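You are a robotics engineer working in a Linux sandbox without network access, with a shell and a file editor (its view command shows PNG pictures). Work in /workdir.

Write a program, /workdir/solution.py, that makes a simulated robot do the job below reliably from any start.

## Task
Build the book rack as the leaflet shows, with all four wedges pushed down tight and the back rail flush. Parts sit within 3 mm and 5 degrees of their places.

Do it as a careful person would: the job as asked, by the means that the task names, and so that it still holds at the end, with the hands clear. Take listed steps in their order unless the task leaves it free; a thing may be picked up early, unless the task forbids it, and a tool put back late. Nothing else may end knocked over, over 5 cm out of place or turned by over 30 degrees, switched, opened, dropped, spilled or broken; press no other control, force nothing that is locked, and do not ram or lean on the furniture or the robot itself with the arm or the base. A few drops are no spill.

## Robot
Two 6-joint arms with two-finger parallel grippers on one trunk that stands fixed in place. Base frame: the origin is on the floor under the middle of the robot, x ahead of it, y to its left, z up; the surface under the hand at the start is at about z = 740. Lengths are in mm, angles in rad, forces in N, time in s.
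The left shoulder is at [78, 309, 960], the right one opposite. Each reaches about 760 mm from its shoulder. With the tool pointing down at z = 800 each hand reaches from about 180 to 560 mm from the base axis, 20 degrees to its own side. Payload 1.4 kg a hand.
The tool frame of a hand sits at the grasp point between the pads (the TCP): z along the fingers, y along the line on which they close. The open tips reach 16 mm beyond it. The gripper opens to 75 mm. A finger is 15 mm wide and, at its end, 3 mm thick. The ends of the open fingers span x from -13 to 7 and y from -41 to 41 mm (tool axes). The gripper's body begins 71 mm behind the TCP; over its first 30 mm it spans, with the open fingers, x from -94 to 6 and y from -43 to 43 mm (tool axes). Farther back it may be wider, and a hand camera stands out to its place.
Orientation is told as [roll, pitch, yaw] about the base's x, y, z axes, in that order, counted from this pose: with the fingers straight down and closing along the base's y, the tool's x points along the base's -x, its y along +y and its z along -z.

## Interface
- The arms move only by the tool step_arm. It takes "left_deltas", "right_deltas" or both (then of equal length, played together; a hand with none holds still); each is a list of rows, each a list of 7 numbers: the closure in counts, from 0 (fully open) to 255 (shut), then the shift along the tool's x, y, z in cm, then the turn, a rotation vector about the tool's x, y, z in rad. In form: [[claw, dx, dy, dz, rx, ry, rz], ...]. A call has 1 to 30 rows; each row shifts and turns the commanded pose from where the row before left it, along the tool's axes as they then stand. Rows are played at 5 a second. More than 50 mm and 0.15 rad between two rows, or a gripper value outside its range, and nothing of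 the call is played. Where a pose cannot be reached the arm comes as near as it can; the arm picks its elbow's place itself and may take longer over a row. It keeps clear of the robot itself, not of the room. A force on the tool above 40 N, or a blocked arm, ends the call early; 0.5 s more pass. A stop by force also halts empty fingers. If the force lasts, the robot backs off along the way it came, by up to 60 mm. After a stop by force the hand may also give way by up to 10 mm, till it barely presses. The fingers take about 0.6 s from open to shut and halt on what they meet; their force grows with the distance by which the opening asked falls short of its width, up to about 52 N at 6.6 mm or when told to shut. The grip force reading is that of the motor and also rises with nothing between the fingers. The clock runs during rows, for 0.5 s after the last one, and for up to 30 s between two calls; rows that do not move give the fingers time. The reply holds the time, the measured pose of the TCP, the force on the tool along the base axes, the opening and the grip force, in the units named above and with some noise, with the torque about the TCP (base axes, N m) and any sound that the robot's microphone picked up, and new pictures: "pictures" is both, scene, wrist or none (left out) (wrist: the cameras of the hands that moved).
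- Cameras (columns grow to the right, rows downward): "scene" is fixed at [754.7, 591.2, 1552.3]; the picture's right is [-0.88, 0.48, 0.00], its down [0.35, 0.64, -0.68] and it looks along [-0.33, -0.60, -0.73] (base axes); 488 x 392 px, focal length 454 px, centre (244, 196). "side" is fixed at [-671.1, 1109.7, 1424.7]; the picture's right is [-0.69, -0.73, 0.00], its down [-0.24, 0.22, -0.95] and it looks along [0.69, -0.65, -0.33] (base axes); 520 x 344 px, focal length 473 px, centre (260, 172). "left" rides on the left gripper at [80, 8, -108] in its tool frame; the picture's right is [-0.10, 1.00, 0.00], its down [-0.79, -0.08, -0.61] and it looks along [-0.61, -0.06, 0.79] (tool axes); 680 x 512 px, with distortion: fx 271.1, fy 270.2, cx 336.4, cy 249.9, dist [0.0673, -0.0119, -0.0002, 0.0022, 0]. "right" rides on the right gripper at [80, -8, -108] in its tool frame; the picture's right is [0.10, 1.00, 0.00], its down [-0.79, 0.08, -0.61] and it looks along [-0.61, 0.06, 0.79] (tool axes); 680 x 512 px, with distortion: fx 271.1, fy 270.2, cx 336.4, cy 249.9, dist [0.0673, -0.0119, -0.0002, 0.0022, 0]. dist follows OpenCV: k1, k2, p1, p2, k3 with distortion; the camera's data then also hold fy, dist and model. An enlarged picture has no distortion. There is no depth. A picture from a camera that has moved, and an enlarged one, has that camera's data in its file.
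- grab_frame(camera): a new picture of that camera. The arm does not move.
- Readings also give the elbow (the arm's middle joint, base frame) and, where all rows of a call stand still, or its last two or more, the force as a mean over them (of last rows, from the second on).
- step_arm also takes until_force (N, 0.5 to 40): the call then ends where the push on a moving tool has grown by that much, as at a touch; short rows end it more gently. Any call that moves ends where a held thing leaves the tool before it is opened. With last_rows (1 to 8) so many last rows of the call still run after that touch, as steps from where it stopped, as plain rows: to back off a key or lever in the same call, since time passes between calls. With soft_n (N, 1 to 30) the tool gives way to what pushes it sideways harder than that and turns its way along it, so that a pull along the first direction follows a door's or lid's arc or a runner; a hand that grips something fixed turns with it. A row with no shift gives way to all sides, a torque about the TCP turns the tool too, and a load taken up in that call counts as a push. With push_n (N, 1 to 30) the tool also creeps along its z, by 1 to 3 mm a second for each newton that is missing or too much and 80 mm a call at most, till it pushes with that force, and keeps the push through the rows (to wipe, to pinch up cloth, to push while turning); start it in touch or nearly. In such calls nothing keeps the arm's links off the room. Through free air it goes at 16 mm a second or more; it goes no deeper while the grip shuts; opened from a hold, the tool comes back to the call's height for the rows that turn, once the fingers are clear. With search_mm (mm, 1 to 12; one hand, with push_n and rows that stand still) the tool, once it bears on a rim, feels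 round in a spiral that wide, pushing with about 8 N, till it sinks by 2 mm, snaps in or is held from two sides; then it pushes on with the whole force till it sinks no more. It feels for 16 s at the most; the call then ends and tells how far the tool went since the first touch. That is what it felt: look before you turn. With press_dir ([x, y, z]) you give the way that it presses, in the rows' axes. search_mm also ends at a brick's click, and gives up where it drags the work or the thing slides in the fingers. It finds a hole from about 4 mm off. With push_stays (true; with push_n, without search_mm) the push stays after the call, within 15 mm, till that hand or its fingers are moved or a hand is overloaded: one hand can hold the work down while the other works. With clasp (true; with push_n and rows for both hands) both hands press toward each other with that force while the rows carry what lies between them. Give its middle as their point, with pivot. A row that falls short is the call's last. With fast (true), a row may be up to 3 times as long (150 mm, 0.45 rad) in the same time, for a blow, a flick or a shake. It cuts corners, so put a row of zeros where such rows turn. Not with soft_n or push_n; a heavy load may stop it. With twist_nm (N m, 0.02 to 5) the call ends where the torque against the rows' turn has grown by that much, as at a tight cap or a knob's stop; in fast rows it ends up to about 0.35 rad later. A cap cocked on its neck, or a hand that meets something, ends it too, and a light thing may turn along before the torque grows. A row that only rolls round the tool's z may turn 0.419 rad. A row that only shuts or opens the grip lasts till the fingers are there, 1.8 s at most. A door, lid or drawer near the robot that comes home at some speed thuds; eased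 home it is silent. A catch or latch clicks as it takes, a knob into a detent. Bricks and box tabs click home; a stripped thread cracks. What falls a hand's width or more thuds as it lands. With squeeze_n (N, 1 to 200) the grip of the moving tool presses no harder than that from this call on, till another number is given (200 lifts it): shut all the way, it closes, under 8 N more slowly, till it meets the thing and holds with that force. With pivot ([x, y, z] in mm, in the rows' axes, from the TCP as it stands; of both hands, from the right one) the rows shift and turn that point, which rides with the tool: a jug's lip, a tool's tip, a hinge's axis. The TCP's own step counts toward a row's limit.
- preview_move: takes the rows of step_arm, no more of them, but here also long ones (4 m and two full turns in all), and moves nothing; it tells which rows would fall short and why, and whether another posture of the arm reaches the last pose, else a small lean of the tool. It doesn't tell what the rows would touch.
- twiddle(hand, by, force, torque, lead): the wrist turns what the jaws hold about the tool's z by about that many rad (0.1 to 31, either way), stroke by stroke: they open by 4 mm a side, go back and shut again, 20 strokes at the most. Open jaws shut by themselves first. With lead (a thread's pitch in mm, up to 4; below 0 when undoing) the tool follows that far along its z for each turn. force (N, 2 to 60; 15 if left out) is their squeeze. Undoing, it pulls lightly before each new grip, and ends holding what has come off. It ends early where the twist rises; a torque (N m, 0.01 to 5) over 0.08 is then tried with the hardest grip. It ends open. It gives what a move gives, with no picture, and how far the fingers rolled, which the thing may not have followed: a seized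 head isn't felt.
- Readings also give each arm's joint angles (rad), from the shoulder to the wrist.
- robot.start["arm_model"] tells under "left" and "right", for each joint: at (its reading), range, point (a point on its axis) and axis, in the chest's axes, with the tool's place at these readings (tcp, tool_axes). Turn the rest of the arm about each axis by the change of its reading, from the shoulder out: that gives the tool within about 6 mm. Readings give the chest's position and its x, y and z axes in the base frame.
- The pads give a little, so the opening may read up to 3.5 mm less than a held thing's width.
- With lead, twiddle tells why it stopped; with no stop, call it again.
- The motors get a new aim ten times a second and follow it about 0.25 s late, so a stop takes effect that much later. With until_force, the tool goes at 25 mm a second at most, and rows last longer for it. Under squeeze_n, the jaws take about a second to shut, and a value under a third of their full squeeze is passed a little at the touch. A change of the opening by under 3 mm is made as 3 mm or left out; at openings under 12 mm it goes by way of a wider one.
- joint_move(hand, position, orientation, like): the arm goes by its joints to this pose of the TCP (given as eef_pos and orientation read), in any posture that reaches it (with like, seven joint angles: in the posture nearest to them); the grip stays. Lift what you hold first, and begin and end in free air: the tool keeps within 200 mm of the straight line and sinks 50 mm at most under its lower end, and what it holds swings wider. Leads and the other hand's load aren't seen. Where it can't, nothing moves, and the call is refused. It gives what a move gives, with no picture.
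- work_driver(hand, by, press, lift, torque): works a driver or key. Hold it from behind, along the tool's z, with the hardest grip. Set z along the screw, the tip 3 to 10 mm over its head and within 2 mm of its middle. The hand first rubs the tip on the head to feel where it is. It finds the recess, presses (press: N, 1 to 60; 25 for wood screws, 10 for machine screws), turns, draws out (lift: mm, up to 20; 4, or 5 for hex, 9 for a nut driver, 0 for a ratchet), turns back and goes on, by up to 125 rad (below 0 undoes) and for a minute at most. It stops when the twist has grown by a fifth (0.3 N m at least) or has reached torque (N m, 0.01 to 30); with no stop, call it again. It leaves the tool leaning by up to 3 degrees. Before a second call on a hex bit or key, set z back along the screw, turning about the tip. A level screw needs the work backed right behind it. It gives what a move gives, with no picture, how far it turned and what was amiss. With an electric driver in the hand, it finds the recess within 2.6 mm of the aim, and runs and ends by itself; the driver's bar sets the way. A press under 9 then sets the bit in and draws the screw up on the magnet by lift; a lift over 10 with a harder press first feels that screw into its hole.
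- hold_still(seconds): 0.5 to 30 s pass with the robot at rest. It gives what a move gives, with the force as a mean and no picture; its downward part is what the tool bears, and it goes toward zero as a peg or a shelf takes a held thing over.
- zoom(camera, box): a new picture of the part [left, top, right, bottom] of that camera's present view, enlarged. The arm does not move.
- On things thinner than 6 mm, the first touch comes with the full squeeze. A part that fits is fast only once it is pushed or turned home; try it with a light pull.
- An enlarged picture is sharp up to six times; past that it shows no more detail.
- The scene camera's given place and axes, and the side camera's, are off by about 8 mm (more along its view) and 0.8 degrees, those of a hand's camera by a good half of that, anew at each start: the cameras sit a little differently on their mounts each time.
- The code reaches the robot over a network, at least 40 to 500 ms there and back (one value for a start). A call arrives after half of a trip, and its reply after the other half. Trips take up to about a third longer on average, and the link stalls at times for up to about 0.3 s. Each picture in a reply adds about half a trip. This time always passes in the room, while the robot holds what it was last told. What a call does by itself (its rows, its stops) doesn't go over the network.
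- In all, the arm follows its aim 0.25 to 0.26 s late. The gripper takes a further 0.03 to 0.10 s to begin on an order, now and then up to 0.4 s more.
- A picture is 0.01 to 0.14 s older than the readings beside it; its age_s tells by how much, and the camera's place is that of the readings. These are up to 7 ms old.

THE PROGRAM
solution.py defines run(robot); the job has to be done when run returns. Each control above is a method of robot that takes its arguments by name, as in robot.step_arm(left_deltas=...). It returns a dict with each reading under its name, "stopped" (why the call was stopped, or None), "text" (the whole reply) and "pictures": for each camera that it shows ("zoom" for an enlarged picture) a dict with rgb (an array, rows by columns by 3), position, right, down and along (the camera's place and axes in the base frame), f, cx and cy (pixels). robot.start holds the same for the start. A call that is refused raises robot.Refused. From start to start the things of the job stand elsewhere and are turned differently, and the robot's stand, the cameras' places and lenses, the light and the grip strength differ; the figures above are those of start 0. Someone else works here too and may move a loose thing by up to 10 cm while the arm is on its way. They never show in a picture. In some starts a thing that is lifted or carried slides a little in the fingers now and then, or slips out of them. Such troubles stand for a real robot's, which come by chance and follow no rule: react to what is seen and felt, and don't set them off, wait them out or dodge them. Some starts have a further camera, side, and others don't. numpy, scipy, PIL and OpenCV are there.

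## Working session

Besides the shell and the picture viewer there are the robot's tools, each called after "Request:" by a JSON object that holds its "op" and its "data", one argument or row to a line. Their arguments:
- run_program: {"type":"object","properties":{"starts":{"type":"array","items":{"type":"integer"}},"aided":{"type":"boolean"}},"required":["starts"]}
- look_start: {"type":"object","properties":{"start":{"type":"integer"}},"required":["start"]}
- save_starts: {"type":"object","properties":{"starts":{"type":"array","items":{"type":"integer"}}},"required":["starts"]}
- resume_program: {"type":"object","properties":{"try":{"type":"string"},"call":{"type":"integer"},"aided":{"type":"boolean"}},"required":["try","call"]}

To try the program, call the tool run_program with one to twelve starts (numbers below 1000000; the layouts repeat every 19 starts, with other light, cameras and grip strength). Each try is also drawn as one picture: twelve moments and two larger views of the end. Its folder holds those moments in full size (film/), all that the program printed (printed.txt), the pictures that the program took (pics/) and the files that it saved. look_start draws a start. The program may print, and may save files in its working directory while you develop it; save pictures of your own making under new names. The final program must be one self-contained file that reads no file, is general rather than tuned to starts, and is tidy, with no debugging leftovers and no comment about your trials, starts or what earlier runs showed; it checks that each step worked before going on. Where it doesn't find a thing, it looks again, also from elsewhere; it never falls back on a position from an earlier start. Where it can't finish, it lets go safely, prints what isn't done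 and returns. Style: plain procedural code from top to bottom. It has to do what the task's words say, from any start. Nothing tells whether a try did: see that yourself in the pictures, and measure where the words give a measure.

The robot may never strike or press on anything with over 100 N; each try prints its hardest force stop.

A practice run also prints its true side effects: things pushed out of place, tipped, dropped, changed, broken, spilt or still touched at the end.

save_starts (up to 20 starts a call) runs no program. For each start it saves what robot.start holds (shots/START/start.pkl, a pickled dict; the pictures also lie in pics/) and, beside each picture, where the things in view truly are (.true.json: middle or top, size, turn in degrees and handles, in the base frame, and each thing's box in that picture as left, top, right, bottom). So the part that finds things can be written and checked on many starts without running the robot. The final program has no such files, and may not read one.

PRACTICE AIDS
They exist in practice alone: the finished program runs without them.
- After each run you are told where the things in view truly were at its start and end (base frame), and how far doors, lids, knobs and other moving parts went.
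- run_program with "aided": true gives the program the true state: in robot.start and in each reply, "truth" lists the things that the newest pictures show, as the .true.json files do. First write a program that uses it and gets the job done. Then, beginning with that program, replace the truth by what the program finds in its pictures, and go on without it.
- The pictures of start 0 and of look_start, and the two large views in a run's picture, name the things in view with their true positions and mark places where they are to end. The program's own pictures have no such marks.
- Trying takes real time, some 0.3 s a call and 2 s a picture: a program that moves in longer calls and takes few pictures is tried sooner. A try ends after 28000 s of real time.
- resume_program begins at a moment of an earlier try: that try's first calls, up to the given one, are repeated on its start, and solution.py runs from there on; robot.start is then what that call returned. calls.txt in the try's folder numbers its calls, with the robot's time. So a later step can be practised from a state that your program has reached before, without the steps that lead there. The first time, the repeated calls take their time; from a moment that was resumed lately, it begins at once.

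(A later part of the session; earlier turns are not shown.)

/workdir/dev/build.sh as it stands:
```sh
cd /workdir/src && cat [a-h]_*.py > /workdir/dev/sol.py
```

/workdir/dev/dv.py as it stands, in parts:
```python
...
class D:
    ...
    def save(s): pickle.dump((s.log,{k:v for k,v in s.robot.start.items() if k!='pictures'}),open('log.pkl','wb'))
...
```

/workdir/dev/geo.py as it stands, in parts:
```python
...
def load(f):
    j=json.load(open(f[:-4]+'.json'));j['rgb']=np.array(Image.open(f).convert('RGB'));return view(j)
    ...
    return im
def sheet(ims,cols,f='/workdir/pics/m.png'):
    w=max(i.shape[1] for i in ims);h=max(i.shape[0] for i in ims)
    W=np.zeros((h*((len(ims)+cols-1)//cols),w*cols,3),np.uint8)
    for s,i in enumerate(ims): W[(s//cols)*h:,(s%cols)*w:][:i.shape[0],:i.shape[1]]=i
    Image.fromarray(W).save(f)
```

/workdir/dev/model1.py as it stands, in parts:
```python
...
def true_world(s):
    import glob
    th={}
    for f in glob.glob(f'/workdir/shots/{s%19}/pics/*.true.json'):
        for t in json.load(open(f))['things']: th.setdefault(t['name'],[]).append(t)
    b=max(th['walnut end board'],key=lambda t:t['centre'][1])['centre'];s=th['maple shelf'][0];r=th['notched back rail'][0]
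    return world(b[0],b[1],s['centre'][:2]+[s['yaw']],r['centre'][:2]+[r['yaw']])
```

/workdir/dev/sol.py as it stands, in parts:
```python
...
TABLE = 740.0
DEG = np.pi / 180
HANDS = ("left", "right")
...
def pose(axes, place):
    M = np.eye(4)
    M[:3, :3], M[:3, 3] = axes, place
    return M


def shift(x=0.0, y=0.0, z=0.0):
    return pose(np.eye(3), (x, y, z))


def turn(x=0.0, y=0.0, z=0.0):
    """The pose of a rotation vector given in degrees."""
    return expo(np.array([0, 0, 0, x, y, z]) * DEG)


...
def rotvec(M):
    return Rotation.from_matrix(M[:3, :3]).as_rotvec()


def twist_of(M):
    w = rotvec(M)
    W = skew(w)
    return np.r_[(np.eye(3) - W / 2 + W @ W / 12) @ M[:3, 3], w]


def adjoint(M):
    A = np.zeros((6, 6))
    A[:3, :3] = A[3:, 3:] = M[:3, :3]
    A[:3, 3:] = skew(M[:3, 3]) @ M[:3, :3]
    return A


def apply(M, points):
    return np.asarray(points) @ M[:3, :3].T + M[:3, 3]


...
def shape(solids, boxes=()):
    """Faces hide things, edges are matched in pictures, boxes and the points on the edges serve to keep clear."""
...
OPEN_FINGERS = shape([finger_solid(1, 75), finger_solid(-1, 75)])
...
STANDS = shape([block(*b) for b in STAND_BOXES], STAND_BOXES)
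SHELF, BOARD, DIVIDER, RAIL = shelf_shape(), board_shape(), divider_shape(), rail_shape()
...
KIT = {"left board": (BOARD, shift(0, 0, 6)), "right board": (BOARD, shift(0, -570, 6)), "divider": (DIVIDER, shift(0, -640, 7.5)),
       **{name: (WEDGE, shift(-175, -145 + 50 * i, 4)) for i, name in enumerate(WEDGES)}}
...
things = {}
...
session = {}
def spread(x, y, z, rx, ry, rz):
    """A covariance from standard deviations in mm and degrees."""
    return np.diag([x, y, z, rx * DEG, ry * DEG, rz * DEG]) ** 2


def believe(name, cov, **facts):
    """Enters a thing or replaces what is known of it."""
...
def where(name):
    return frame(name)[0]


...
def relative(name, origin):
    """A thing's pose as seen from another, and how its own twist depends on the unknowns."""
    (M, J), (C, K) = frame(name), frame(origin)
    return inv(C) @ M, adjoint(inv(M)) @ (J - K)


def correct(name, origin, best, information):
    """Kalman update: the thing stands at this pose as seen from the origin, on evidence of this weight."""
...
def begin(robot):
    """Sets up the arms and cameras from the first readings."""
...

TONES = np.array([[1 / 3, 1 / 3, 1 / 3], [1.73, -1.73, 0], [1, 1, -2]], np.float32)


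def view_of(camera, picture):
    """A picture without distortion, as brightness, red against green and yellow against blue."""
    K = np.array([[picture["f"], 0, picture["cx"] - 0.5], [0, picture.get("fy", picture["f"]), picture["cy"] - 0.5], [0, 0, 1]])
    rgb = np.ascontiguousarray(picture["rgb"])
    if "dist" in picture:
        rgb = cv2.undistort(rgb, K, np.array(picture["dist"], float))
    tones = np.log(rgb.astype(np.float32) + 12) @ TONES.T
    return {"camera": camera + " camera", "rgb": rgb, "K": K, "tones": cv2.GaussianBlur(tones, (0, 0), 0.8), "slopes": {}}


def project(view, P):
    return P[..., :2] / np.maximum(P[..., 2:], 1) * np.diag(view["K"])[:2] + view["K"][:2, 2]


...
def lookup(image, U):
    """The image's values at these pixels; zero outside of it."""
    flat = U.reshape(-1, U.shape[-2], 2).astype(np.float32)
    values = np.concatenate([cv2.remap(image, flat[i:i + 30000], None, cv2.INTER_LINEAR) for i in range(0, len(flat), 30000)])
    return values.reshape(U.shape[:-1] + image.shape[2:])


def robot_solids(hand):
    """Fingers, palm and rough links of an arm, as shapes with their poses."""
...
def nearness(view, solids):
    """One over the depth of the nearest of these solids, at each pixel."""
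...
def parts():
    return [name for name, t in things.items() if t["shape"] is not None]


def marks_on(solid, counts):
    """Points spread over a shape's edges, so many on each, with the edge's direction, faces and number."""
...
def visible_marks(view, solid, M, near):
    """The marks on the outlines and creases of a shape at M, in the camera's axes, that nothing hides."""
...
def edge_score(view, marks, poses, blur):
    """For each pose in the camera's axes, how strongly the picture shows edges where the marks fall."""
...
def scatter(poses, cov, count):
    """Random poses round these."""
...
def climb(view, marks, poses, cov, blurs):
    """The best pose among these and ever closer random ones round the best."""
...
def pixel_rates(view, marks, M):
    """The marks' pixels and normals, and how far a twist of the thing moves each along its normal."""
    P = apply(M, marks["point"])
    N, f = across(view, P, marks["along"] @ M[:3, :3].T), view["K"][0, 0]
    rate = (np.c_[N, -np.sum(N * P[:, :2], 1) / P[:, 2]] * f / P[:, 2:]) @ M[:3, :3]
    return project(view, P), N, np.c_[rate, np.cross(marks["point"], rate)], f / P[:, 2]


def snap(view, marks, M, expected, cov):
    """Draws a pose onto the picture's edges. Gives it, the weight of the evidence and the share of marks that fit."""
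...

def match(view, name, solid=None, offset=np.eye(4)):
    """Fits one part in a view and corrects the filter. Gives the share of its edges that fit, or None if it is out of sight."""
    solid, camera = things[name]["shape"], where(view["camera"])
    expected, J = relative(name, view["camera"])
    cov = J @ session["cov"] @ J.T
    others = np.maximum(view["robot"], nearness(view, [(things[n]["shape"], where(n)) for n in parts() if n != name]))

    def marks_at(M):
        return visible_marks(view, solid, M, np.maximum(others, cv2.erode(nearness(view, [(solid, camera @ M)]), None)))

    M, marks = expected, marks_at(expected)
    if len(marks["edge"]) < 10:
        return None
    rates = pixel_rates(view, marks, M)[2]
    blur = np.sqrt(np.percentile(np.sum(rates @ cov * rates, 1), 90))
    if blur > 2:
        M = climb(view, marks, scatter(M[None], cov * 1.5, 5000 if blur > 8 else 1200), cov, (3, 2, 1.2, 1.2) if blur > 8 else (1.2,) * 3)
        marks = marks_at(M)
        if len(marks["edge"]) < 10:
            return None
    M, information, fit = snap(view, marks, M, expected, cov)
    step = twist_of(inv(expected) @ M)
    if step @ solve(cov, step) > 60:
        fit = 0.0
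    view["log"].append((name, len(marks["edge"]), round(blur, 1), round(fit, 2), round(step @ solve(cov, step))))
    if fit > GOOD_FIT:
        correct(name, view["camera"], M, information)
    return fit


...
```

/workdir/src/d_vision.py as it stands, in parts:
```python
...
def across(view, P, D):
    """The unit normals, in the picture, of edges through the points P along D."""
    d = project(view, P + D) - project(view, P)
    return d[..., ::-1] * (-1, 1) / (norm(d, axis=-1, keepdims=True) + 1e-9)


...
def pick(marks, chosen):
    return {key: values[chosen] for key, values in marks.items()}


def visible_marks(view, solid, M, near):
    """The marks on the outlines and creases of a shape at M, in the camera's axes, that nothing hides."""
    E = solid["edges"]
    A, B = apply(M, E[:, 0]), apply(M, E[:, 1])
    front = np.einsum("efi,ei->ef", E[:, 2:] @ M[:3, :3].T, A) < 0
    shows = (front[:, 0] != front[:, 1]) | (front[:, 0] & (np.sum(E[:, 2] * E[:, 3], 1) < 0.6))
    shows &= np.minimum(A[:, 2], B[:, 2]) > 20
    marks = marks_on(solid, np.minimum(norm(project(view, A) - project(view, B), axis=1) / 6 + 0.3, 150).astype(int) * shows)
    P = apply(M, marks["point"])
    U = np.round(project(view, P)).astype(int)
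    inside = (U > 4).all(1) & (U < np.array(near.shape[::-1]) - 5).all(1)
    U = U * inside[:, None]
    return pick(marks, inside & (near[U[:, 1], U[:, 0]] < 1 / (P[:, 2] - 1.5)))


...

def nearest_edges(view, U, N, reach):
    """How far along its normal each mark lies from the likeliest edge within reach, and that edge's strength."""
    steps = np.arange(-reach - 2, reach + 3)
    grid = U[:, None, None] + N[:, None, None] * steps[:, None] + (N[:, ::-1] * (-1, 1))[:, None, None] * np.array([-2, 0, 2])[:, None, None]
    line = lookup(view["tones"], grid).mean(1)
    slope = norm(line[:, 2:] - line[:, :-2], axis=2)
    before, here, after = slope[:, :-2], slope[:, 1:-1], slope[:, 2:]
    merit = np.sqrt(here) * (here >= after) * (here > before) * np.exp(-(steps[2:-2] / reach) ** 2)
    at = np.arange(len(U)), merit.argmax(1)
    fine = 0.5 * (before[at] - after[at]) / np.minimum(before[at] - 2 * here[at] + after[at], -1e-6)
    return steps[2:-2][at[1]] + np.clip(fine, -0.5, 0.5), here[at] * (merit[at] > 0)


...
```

```bash
cd /workdir/src; python3 - <<'E'
s=open('d_vision.py').read()
i=s.index("def match(")
s=s[:i]+'''def match(view, name, searched=False):
    """Fits one part in a view and corrects the filter. Gives the share of its edges that fit, or None if it is out of sight."""
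    solid, camera = things[name]["shape"], where(view["camera"])
    expected, J = relative(name, view["camera"])
    cov = J @ session["cov"] @ J.T
    others = nearness(view, [(things[n]["shape"], where(n)) for n in parts() if n != name])
    others = np.maximum(view["robot"], others)

    def marks_at(M):
        return visible_marks(view, solid, M, np.maximum(others, cv2.erode(nearness(view, [(solid, camera @ M)]), None)))

    M, marks = expected, marks_at(expected)
    if len(marks["edge"]) < FEW_MARKS:
        return None
    rates = pixel_rates(view, marks, M)[2]
    blur = np.sqrt(np.percentile(np.sum(rates @ cov * rates, 1), 90))
    if blur > 2 and not searched:
        count, blurs = (5000, (3, 2, 1.2, 1.2)) if blur > 8 else (1200, (1.2, 1.2, 1.2))
        M = climb(view, marks, scatter(M[None], cov * 1.5, count), cov, blurs)
        marks = marks_at(M)
        if len(marks["edge"]) < FEW_MARKS:
            return None
    M, information, fit = snap(view, marks, M, expected, cov)
    step = twist_of(inv(expected) @ M)
    view["log"].append((name, len(marks["edge"]), round(blur, 1), round(fit, 2), round(step @ solve(cov, step))))  # DEV
    if step @ solve(cov, step) > 60:
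        return 0.0
    if fit > GOOD_FIT:
        correct(name, view["camera"], M, information)
    return fit


def match_all(view):
    """Fits every part, those that fill most of the picture first."""
    camera, empty = inv(where(view["camera"])), np.zeros_like(view["robot"])
    size = {n: len(visible_marks(view, things[n]["shape"], camera @ where(n), empty)["edge"]) for n in parts()}
    return {n: match(view, n) if size[n] >= FEW_MARKS else None for n in sorted(size, key=size.get, reverse=True)}


def mask_robot(view):
    view["robot"] = cv2.dilate(nearness(view, robot_solids("left") + robot_solids("right")), None, iterations=3)
    return view


def match_fingers(hand, picture):
    """Finds where the camera sits on a hand from the open fingers in its picture."""
    view = view_of(hand, picture)
    believe("fingers", spread(0.3, 0.3, 0.3, 0.05, 0.05, 0.05), parent=hand, pose=np.eye(4), shape=OPEN_FINGERS)
    fit = match(view, "fingers")
    things["fingers"]["shape"] = None
    session["view"] = view  # DEV
    return fit is not None and fit > GOOD_FIT


def find(view, name, solid, rests, region, cov):
    """Searches a region of the table for a part in any of these resting poses, and enters it if it is there."""
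    tones = view["tones"]
    table = np.median(tones[tones[..., 1] <= np.percentile(tones[..., 1], 8)], 0)
    wood = (tones[..., 1] > table[1] + 0.33) & (tones[..., 2] > table[2] + 0.22)
    wood = cv2.dilate(wood.astype(np.float32), None)
    camera, step = inv(where(view["camera"])), 6
    x, y = np.meshgrid(np.arange(*region[0], step), np.arange(*region[1], step))
    spots = np.c_[x.ravel(), y.ravel(), np.full(x.size, TABLE)]
    middles, halves = solid["boxes"].mean(2), np.diff(solid["boxes"])[..., 0] / 2
    cores = np.vstack([middles + np.maximum(halves - 6, 0) * (sx, sy, 0) for sx in (-1, 0, 1) for sy in (-1, 0, 1)])
    cores = session["dice"].permutation(np.unique(cores, axis=0))
    poses = []
    for rest in rests:
        for yaw in range(0, 360, 3):
            M, left = turn(z=yaw) @ rest, spots
            for count in (3, len(cores)):
                hits = lookup(wood, project(view, apply(camera, left[:, None] + apply(M, cores[:count]))))
                left = left[hits.mean(1) > (0.6 if count == 3 else 0.8)]
                if not len(left):
                    break
            poses += [camera @ shift(*spot) @ M for spot in left]
    if not poses:
        return False
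    lengths = norm(solid["edges"][:, 1] - solid["edges"][:, 0], axis=1)
    marks = marks_on(solid, np.round(lengths * 160 / lengths.sum() + 0.1).astype(int))
    poses = np.array(poses)[session["dice"].permutation(len(poses))[:40000]]
    poses = poses[np.argsort(-edge_score(view, marks, poses, 2))]
    for _ in range(4):
        flat = adjoint(pose(inv(inv(camera) @ poses[0])[:3, :3], (0, 0, 0)))
        best = climb(view, marks, poses[:1], flat @ spread(10, 10, 0, 0, 0, 5) @ flat.T, (2, 2, 1.2, 1.2))
        believe(name, flat @ cov @ flat.T, parent=None, pose=inv(camera) @ best, shape=solid)
        if (match(view, name, searched=True) or 0) > SURE_FIT:
            return True
        poses = poses[np.abs(poses - poses[0])[:, :3].dot((100, 100, 100, 1)).sum(1) > 40]
        if not len(poses):
            break
    things[name]["shape"] = None
    return False


'''
s=s.replace('''TONES = np.array([[1 / 3, 1 / 3, 1 / 3], [1.73, -1.73, 0], [1, 1, -2]], np.float32)
''','''TONES = np.array([[1 / 3, 1 / 3, 1 / 3], [1.73, -1.73, 0], [1, 1, -2]], np.float32)
FEW_MARKS, GOOD_FIT, SURE_FIT = 10, 0.5, 0.6
''')
s=s.replace('''"tones": cv2.GaussianBlur(tones, (0, 0), 0.8), "slopes": {}}''','''"tones": cv2.GaussianBlur(tones, (0, 0), 0.8), "slopes": {},
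            "log": [],  # DEV
            "robot": np.zeros(rgb.shape[:2], np.float32)}''')
open('d_vision.py','w').write(s)
E
sh ../dev/build.sh; cd ../dev; cat > dbg.py <<'E'
import sol,numpy as np,cv2
from sol import *
from PIL import Image
np.set_printoptions(precision=2,suppress=True,linewidth=200)
def overlay(v,scale=1,gamma=.75):
    im=cv2.resize((255*(v['rgb']/255)**gamma).astype(np.uint8),None,fx=scale,fy=scale,interpolation=cv2.INTER_CUBIC)
    near=np.maximum(v['robot'],cv2.erode(nearness(v,[(things[n]['shape'],where(n)) for n in parts()]),None))
    for n in parts():
        M=relative(n,v['camera'])[0];m=visible_marks(v,things[n]['shape'],M,near)
        for u in (project(v,apply(M,m['point']))+.5)*scale-.5: cv2.circle(im,tuple(np.round(u*16).astype(int)),14,(255,0,255),-1,cv2.LINE_AA,4)
    return im
def sheet(ims,cols,f='/workdir/pics/m.png'):
    w=max(i.shape[1] for i in ims);h=max(i.shape[0] for i in ims)
    W=np.zeros((h*((len(ims)+cols-1)//cols),w*cols,3),np.uint8)
    for s,i in enumerate(ims): W[(s//cols)*h:,(s%cols)*w:][:i.shape[0],:i.shape[1]]=i
    Image.fromarray(W).save(f)
def v6(M): return np.r_[M[:3,3],rotvec(M)/DEG]
def lg(v): return ' '.join('%s:%d/%.1f/%.2f/%d'%(l[0].replace(' ',''),*l[1:]) for l in v['log'])
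class Fake: pass
E
cat > t4.py <<'E'
from dbg import *
import pickle,model1,time
for s in range(19):
    r=Fake();r.start=st=pickle.load(open(f'/workdir/shots/{s}/start.pkl','rb'));W=model1.true_world(s)
    t=time.time();begin(r);o=[]
    for h in HANDS: match_fingers(h,st['pictures'][h]);o.append(lg(session['view']))
    v=mask_robot(view_of('scene',st['pictures']['scene']));e=[]
    for n,sh,M in(('stands',STANDS,W[5][1]),('shelf',SHELF,W[0][1]),('rail',RAIL,W[1][1])):
        ok=find(v,n,sh,[np.eye(4)],((250,720),(-500,600)),spread(50,50,.3,.1,.1,10))
        if ok and n=='stands':
            for k,(so,P) in KIT.items(): believe(k,spread(.5,.3,.3,.5,.2,.3),parent='stands',pose=P,shape=so)
        e.append(v6(inv(M)@where(n))[[0,1,5]].round(0) if ok else None)
    print(s,round(time.time()-t,1),*o,lg(v),*e)
E
python3 t4.py
```

```text
0 13.1 fingers:120/11.5/0.90/1 fingers:119/11.5/0.92/1 stands:163/40.5/0.82/3 shelf:149/27.3/0.96/53 rail:36/21.7/1.00/0 [-6. 23.  0.] [-29.   7.  -0.] [ 28. -16. 179.]
1 20.7 fingers:136/11.5/0.86/8 fingers:113/11.5/0.90/3 stands:87/19.6/0.83/0 shelf:73/16.4/0.82/0 rail:33/19.6/0.58/0 rail:32/19.4/0.59/0 rail:31/19.4/0.58/0 rail:30/19.2/0.60/0 [-6. -0.  0.] [-6.  1. -0.] None
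2 17.0 fingers:111/11.5/0.89/4 fingers:124/11.5/0.89/5 stands:90/29.1/0.71/1 shelf:47/13.9/0.34/0 shelf:51/13.6/0.37/0 shelf:83/14.2/0.24/0 shelf:84/14.1/0.25/0 rail:34/16.5/0.71/0 [ -2. -11.   1.] None [101.  87.  15.]
3 11.0 fingers:128/11.6/0.85/3 fingers:114/11.6/0.87/1 shelf:80/14.7/0.21/0 shelf:79/14.6/0.30/1 shelf:72/15.4/0.28/0 shelf:85/14.7/0.26/0 rail:41/19.6/0.63/1 None None [-168.  246.   17.]
4 11.3 fingers:115/11.5/0.83/1 fingers:120/11.5/0.95/3 stands:142/34.2/0.73/1 shelf:132/26.7/0.98/0 rail:57/27.9/0.89/0 [-1.  6.  0.] [ 2. -5. -0.] [-1.  4.  0.]
5 11.1 fingers:111/11.6/0.94/4 fingers:113/11.6/0.92/2 shelf:78/17.5/0.67/1 rail:43/19.3/0.67/1 None [ -1.   9. 179.] [-292.  258.   33.]
6 15.1 fingers:109/11.5/0.82/3 fingers:119/11.4/0.89/1 shelf:158/25.8/0.87/2 rail:50/20.0/0.94/0 None [ -3. -13. 179.] [ 16.   3. 180.]
7 15.4 fingers:123/11.5/0.94/3 fingers:107/11.4/0.91/5 stands:134/54.5/0.73/2 shelf:100/23.7/0.86/4 rail:61/22.4/0.93/1 [ -3. -12.  -0.] [ -12.  -17. -180.] [  -9.  -15. -180.]
8 15.1 fingers:109/11.5/0.86/3 fingers:113/11.6/0.94/4 stands:163/43.2/0.81/1 shelf:161/26.5/0.89/2 rail:51/24.3/0.80/0 [ 5.  4. -1.] [-2. -2. -1.] [  1.  -5. 178.]
9 12.9 fingers:114/11.5/0.80/0 fingers:114/11.6/0.86/4 stands:148/39.9/0.86/1 shelf:160/27.5/0.85/1 rail:46/22.6/0.96/0 [-8. 10. -0.] [  2.  12. 180.] [-10.   8. 179.]
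10 11.5 fingers:111/11.5/0.88/4 fingers:111/11.5/0.89/1 stands:143/33.3/0.72/12 shelf:126/25.7/0.98/36 rail:59/28.1/0.85/0 [12.  8.  0.] [ -23.   -1. -179.] [  72. -133. -167.]
11 11.1 fingers:120/11.5/0.92/8 fingers:113/11.5/0.91/2 stands:153/40.6/0.81/18 shelf:120/26.5/0.98/50 rail:41/23.5/0.78/0 [-8. 17. -1.] [ 17. -10. 179.] [-17.  13. 179.]
12 11.6 fingers:107/11.5/0.87/4 fingers:113/11.4/0.85/3 stands:83/21.1/0.70/1 shelf:69/15.7/0.80/0 rail:33/16.5/0.67/0 [-16.   9.   1.] [  15.   -5. -179.] [168. 233.   0.]
13 11.6 fingers:106/11.6/0.88/4 fingers:121/11.6/0.94/5 shelf:81/18.2/0.35/1 shelf:83/18.1/0.34/0 shelf:88/18.5/0.22/1 shelf:85/18.4/0.21/2 rail:34/17.0/0.32/0 rail:35/15.4/0.37/0 rail:36/15.8/0.39/1 rail:36/15.8/0.33/0 None None None
14 13.5 fingers:108/11.6/0.88/4 fingers:114/11.6/0.93/1 stands:161/42.5/0.76/3 shelf:165/27.2/0.85/51 rail:49/24.2/0.94/1 [  9. -31.   1.] [ 3. 21.  0.] [  9. -21.  -0.]
15 14.3 fingers:111/11.5/0.94/3 fingers:113/11.5/0.85/1 stands:151/28.9/0.83/2 shelf:108/26.1/1.00/0 rail:41/19.6/0.95/0 [  0. -10.   0.] [  1. -10.   0.] [ -1. -12.   0.]
16 14.4 fingers:130/11.5/0.88/6 fingers:131/11.5/0.92/3 stands:159/43.0/0.89/1 shelf:160/24.8/0.75/2 rail:60/20.2/0.95/0 [-3.  2.  0.] [ -7.   3. 180.] [   7.   -4. -180.]
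17 15.3 fingers:113/11.6/0.93/2 fingers:139/11.6/0.94/9 stands:163/40.8/0.84/1 shelf:162/24.6/0.88/3 rail:49/21.1/0.96/0 [8. 3. 0.] [ 5. -2.  0.] [  -4.   -0. -180.]
18 11.2 fingers:113/11.5/0.97/1 fingers:114/11.5/0.89/2 shelf:145/24.9/0.34/2 shelf:142/25.1/0.29/4 shelf:128/24.3/0.27/6 shelf:129/24.3/0.31/7 rail:54/22.9/0.30/0 rail:54/22.9/0.37/12 rail:40/21.0/0.50/0 rail:39/20.8/0.36/1 None None None
```

```bash
cd /workdir/dev; cat > t5.py <<'E'
from dbg import *
import pickle,model1,time
ims=[]
for s in (0,14):
    r=Fake();r.start=st=pickle.load(open(f'/workdir/shots/{s}/start.pkl','rb'));W=model1.true_world(s)
    begin(r)
    v=mask_robot(view_of('scene',st['pictures']['scene']));e=[];C=where('scene camera')
    for n,sh,M in(('stands',STANDS,W[5][1]),('shelf',SHELF,W[0][1]),('rail',RAIL,W[1][1])):
        believe(n,spread(.5,.5,.1,.05,.05,.5),pose=M,shape=sh)
    for k,(so,P) in KIT.items(): believe(k,spread(.5,.3,.3,.5,.2,.3),parent='stands',pose=P,shape=so)
    match(v,'shelf');match(v,'stands');match_all(v);print(lg(v),v6(inv(C)@where('scene camera')))
    ims.append(overlay(v,2.5)[200:,150:1000])
sheet(ims,2)
E
python3 t5.py
```

```text
shelf:147/6.9/0.95/1 stands:129/1.9/0.99/1 shelf:145/0.1/0.95/0 stands:129/0.1/0.99/0 leftboard:55/0.6/0.87/1 rightboard:52/0.3/0.81/1 rail:36/0.6/1.00/1 divider:22/0.3/0.73/2 wedge1:11/0.3/0.91/1 wedge2:11/0.3/0.82/0 wedge3:11/0.3/0.73/2 wedge4:11/0.4/0.73/3 [-0.12 -1.3  -5.62  0.54 -0.3   0.2 ]
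shelf:164/6.8/0.84/4 stands:125/2.2/1.00/3 shelf:162/0.1/0.84/0 stands:126/0.1/1.00/0 leftboard:56/0.7/0.96/1 rightboard:54/0.3/0.94/1 rail:49/0.6/0.90/3 divider:21/0.3/0.81/1 wedge3:13/0.4/0.85/2 wedge4:13/0.4/0.77/1 wedge1:11/0.3/0.82/0 wedge2:11/0.3/0.82/0 [ 7.74  5.62 -2.46 -0.52  0.54  0.12]
```

```bash
cd /workdir/src; python3 - <<'E'
s=open('d_vision.py').read()
s=s.replace('''    U = U * inside[:, None]
    return pick(marks, inside & (near[U[:, 1], U[:, 0]] < 1 / (P[:, 2] - 1.5)))
''','''    N = across(view, P, marks["along"] @ M[:3, :3].T)

    def near_at(offset):
        V = np.round(U + offset * N).astype(int) * inside[:, None]
        return near[V[:, 1], V[:, 0]]

    marks["wood"] = (near_at(2) > 0).astype(int) - (near_at(-2) > 0)
    return pick(marks, inside & (near_at(0) < 1 / (P[:, 2] - 1.5)))
''')
s=s.replace('''    U = np.round(project(view, P)).astype(int)
    inside''','''    U = project(view, P)
    inside''')
s=s.replace('''in the camera's axes, that nothing hides."""''','''in the camera's axes, that nothing hides.

    Where a mark has bare table on one side, "wood" tells on which side of it the part lies."""''')
s=s.replace('''def nearest_edges(view, U, N, reach):''','''def nearest_edges(view, U, N, wood, reach):''')
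s=s.replace('''    slope = norm(line[:, 2:] - line[:, :-2], axis=2)
''','''    change = line[:, 2:] - line[:, :-2]
    slope = norm(change, axis=2) * np.where(wood[:, None] == 0, 1, np.clip(wood[:, None] * change[..., 1] / 0.06, 0, 1))
''')
s=s.replace("nearest_edges(view, U, N, reach)","nearest_edges(view, U, N, marks[\"wood\"], reach)")
s=s.replace('''def match(view, name, searched=False):''','''def match(view, name, close=np.zeros((6, 6))):''')
s=s.replace('''    blur = np.sqrt(np.percentile(np.sum(rates @ cov * rates, 1), 90))
    if blur > 2 and not searched:''','''    rough = solve(np.eye(6) + cov @ close, cov)
    blur = np.sqrt(np.percentile(np.sum(rates @ rough * rates, 1), 90))
    if blur > 1.5:''')
s=s.replace("scatter(M[None], cov * 1.5, count), cov, blurs)","scatter(M[None], rough * 1.5, count), rough, blurs)")
s=s.replace('''Gives the share of its edges that fit, or None if it is out of sight."""''','''Gives the share of its edges that fit, or None if it is out of sight.

    close is the weight of what a search has already found in this view."""''')
i=s.index("def find(")
s=s[:i]+'''def candidates(view, solid, rests, region):
    """The resting poses on a grid over the table at which the picture shows wood that no known part accounts for."""
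    tones, camera = view["tones"], inv(where(view["camera"]))
    table = np.median(tones[tones[..., 1] <= np.percentile(tones[..., 1], 8)], 0)
    known = nearness(view, [(things[n]["shape"], where(n)) for n in parts()]) > 0
    wood = ((tones[..., 1] > table[1] + 0.33) & (tones[..., 2] > table[2] + 0.22) & ~known).astype(np.uint8)
    wood = cv2.dilate(cv2.morphologyEx(wood, cv2.MORPH_OPEN, None), None).astype(np.float32)
    wood = np.maximum(wood, 0.75 * known, dtype=np.float32)
    x, y = np.meshgrid(np.arange(*region[0], 6), np.arange(*region[1], 6))
    spots = np.c_[x.ravel(), y.ravel(), np.full(x.size, TABLE)].astype(np.float32)
    middles, halves = solid["boxes"].mean(2), np.diff(solid["boxes"])[..., 0] / 2
    cores = np.vstack([middles + np.maximum(halves - 6, 0) * (sx, sy, sz) for sx in (-1, 0, 1) for sy in (-1, -0.5, 0, 0.5, 1) for sz in (-1, 1)])
    cores = session["dice"].permutation(np.unique(cores, axis=0))[:40]
    poses, seen_from = [], apply(camera, spots)
    for M in [turn(z=yaw) @ rest for rest in rests for yaw in range(0, 360, 3)]:
        left, offsets = np.arange(len(spots)), apply(M, cores) @ camera[:3, :3].T
        for count, least in ((2, 0.3), (6, 0.6), (len(cores), 0.82)):
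            if len(left):
                left = left[lookup(wood, project(view, seen_from[left] + offsets[:count, None])).mean(0) > least]
        poses += [camera @ shift(*spot) @ M for spot in spots[left]]
    return session["dice"].permutation(poses)[:30000]


def find(view, name, solid, rests, region):
    """Searches a region of the table for a part in any of these resting poses, and enters it if it is there."""
    if name in things:
        things[name]["shape"] = None
    poses, camera = candidates(view, solid, rests, region), where(view["camera"])
    lengths = norm(solid["edges"][:, 1] - solid["edges"][:, 0], axis=1)
    marks = marks_on(solid, np.round(lengths * 160 / lengths.sum() + 0.1).astype(int))
    if len(poses):
        poses = poses[np.argsort(-edge_score(view, marks, poses, 2))]
    for _ in range(4):
        if not len(poses):
            break
        flat = adjoint(pose((camera @ poses[0])[:3, :3].T, (0, 0, 0)))
        best = climb(view, marks, poses[:1], flat @ spread(10, 10, 0, 0, 0, 5) @ flat.T, (2, 2, 1.2, 1.2))
        believe(name, flat @ spread(50, 50, 0.2, 0.1, 0.1, 10) @ flat.T, parent=None, pose=camera @ best, shape=solid)
        if (match(view, name, inv(spread(3, 3, 3, 1, 1, 1)), SURE_FIT) or 0) > SURE_FIT:
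            return True
        things[name]["shape"] = None
        poses = poses[norm(poses[:, :3, 3] - poses[0, :3, 3], axis=1) > 25]
    return False


'''
s=s.replace("def match(view, name, close=np.zeros((6, 6))):","def match(view, name, close=np.zeros((6, 6)), enough=GOOD_FIT):").replace("    if fit > GOOD_FIT:\n        correct","    if fit > enough:\n        correct")
open('d_vision.py','w').write(s)
s=open('../dev/t4.py').read()
s=s.replace("(('stands',STANDS,W[5][1]),('shelf',SHELF,W[0][1]),('rail',RAIL,W[1][1]))","(('shelf',SHELF,W[0][1]),('stands',STANDS,W[5][1]),('rail',RAIL,W[1][1]))").replace(",spread(50,50,.3,.1,.1,10))",")")
open('../dev/t4.py','w').write(s)
E
sh ../dev/build.sh; cd ../dev; python3 t4.py
```

```text
0 4.7 fingers:120/11.5/0.78/1 fingers:119/11.5/0.70/2 shelf:145/1.9/0.90/1 stands:162/3.7/0.81/2 rail:36/1.4/1.00/0 [-6. -1. -0.] [-2. -1. -0.] [  2.   2. 180.]
1 4.7 fingers:136/11.5/0.63/9 fingers:113/11.5/0.65/2 shelf:73/1.2/0.81/0 rail:31/1.3/0.32/0 rail:33/1.3/0.33/0 rail:30/1.3/0.30/1 rail:32/1.3/0.47/0 [-5.  3. -0.] None None
2 5.4 fingers:111/11.5/0.66/3 fingers:124/11.5/0.69/5 shelf:58/1.2/0.53/1 shelf:64/1.0/0.28/1 shelf:95/1.2/0.20/0 shelf:90/1.2/0.23/4 stands:95/2.7/0.47/1 rail:31/1.2/0.61/0 None None [ 143.   70. -145.]
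3 3.9 fingers:128/11.6/0.42/3 fingers:114/11.6/0.65/1 rail:40/1.2/0.55/0 rail:41/1.2/0.61/1 None None [-168.  245.   16.]
4 3.7 fingers:115/11.5/0.58/2 fingers:120/11.5/0.46/2 shelf:133/1.8/0.91/0 stands:154/2.3/0.58/1 rail:57/1.9/0.89/1 [ 2. -0. -0.] None [-4.  0.  0.]
5 3.4 fingers:111/11.6/0.77/4 fingers:113/11.6/0.63/2 shelf:80/1.2/0.66/0 rail:44/1.3/0.59/1 rail:49/1.3/0.57/1 rail:47/1.3/0.57/1 rail:49/1.3/0.55/1 [-11.  17.  -0.] None None
6 3.5 fingers:109/11.5/0.59/3 fingers:119/11.4/0.61/1 shelf:158/1.8/0.86/1 stands:161/2.4/0.58/2 rail:50/1.3/0.94/0 [ -2. -13. 179.] None [ 15.   4. 180.]
7 2.9 fingers:123/11.5/0.67/3 fingers:107/11.4/0.51/5 shelf:98/1.6/0.83/2 rail:58/1.5/0.90/0 [2. 8. 0.] None [   3.    4. -180.]
8 2.9 fingers:109/11.5/0.77/3 fingers:113/11.6/0.74/3 shelf:161/1.8/0.83/1 stands:161/3.8/0.78/3 rail:50/1.6/0.78/0 [-4.  3. -1.] [ 7.  1. -1.] [-1. -4. -1.]
9 3.2 fingers:114/11.5/0.50/0 fingers:114/11.6/0.54/4 shelf:162/1.9/0.78/1 stands:166/3.6/0.87/0 rail:46/1.5/0.85/0 [   2.   11. -180.] [-6.  9. -0.] [-10.   6.  -0.]
10 3.4 fingers:111/11.5/0.57/4 fingers:111/11.5/0.59/1 shelf:124/1.8/0.97/4 rail:66/2.0/0.79/0 [  -7.   15. -179.] None [  93. -199. -167.]
11 3.9 fingers:120/11.5/0.38/8 fingers:113/11.5/0.48/2 shelf:136/1.8/0.95/4 stands:150/2.3/0.85/2 rail:43/1.6/0.81/0 [ 6. 14. -1.] [ -4. -13.  -1.] [ -7. -11.  -1.]
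12 4.8 fingers:107/11.5/0.62/4 fingers:113/11.4/0.58/3 shelf:70/1.1/0.74/0 stands:86/2.3/0.44/3 rail:34/1.1/0.50/2 rail:48/1.3/0.58/1 rail:49/1.3/0.55/1 rail:34/1.1/0.50/1 [   9.    3. -179.] None None
13 4.0 fingers:106/11.6/0.53/5 fingers:121/11.6/0.50/5 rail:36/1.0/0.28/0 rail:35/1.0/0.31/0 rail:36/1.0/0.28/0 rail:25/1.1/1.00/0 None None [-9. -4. -0.]
14 5.0 fingers:108/11.6/0.57/5 fingers:114/11.6/0.64/1 shelf:160/1.8/0.77/1 stands:171/3.8/0.55/2 stands:163/4.0/0.79/3 rail:48/1.6/0.75/0 [  -2.   18. -180.] [  5. -12.   1.] [ 12. -11.  -0.]
15 4.4 fingers:111/11.5/0.49/3 fingers:113/11.5/0.44/1 shelf:153/1.9/0.75/0 stands:149/2.5/0.83/2 rail:41/1.3/0.90/0 [ -0. -13.   0.] [ -0. -11.   0.] [ -0. -12.   0.]
16 4.8 fingers:130/11.5/0.61/6 fingers:131/11.5/0.59/3 shelf:163/1.7/0.66/2 rail:61/1.3/0.93/0 [ -9.  -2. 179.] None [   8.    1. -180.]
17 3.5 fingers:113/11.6/0.59/2 fingers:139/11.6/0.56/8 shelf:163/1.8/0.81/1 rail:49/1.4/0.94/1 [   4.    1. -180.] None [  -1.    2. -180.]
18 3.7 fingers:113/11.5/0.55/1 fingers:114/11.5/0.59/2 shelf:128/1.6/0.18/7 shelf:98/1.6/0.74/9 rail:50/1.3/0.34/0 rail:51/1.3/0.29/0 rail:53/1.4/0.25/0 rail:50/1.3/0.32/0 [13.  1.  1.] None None
```

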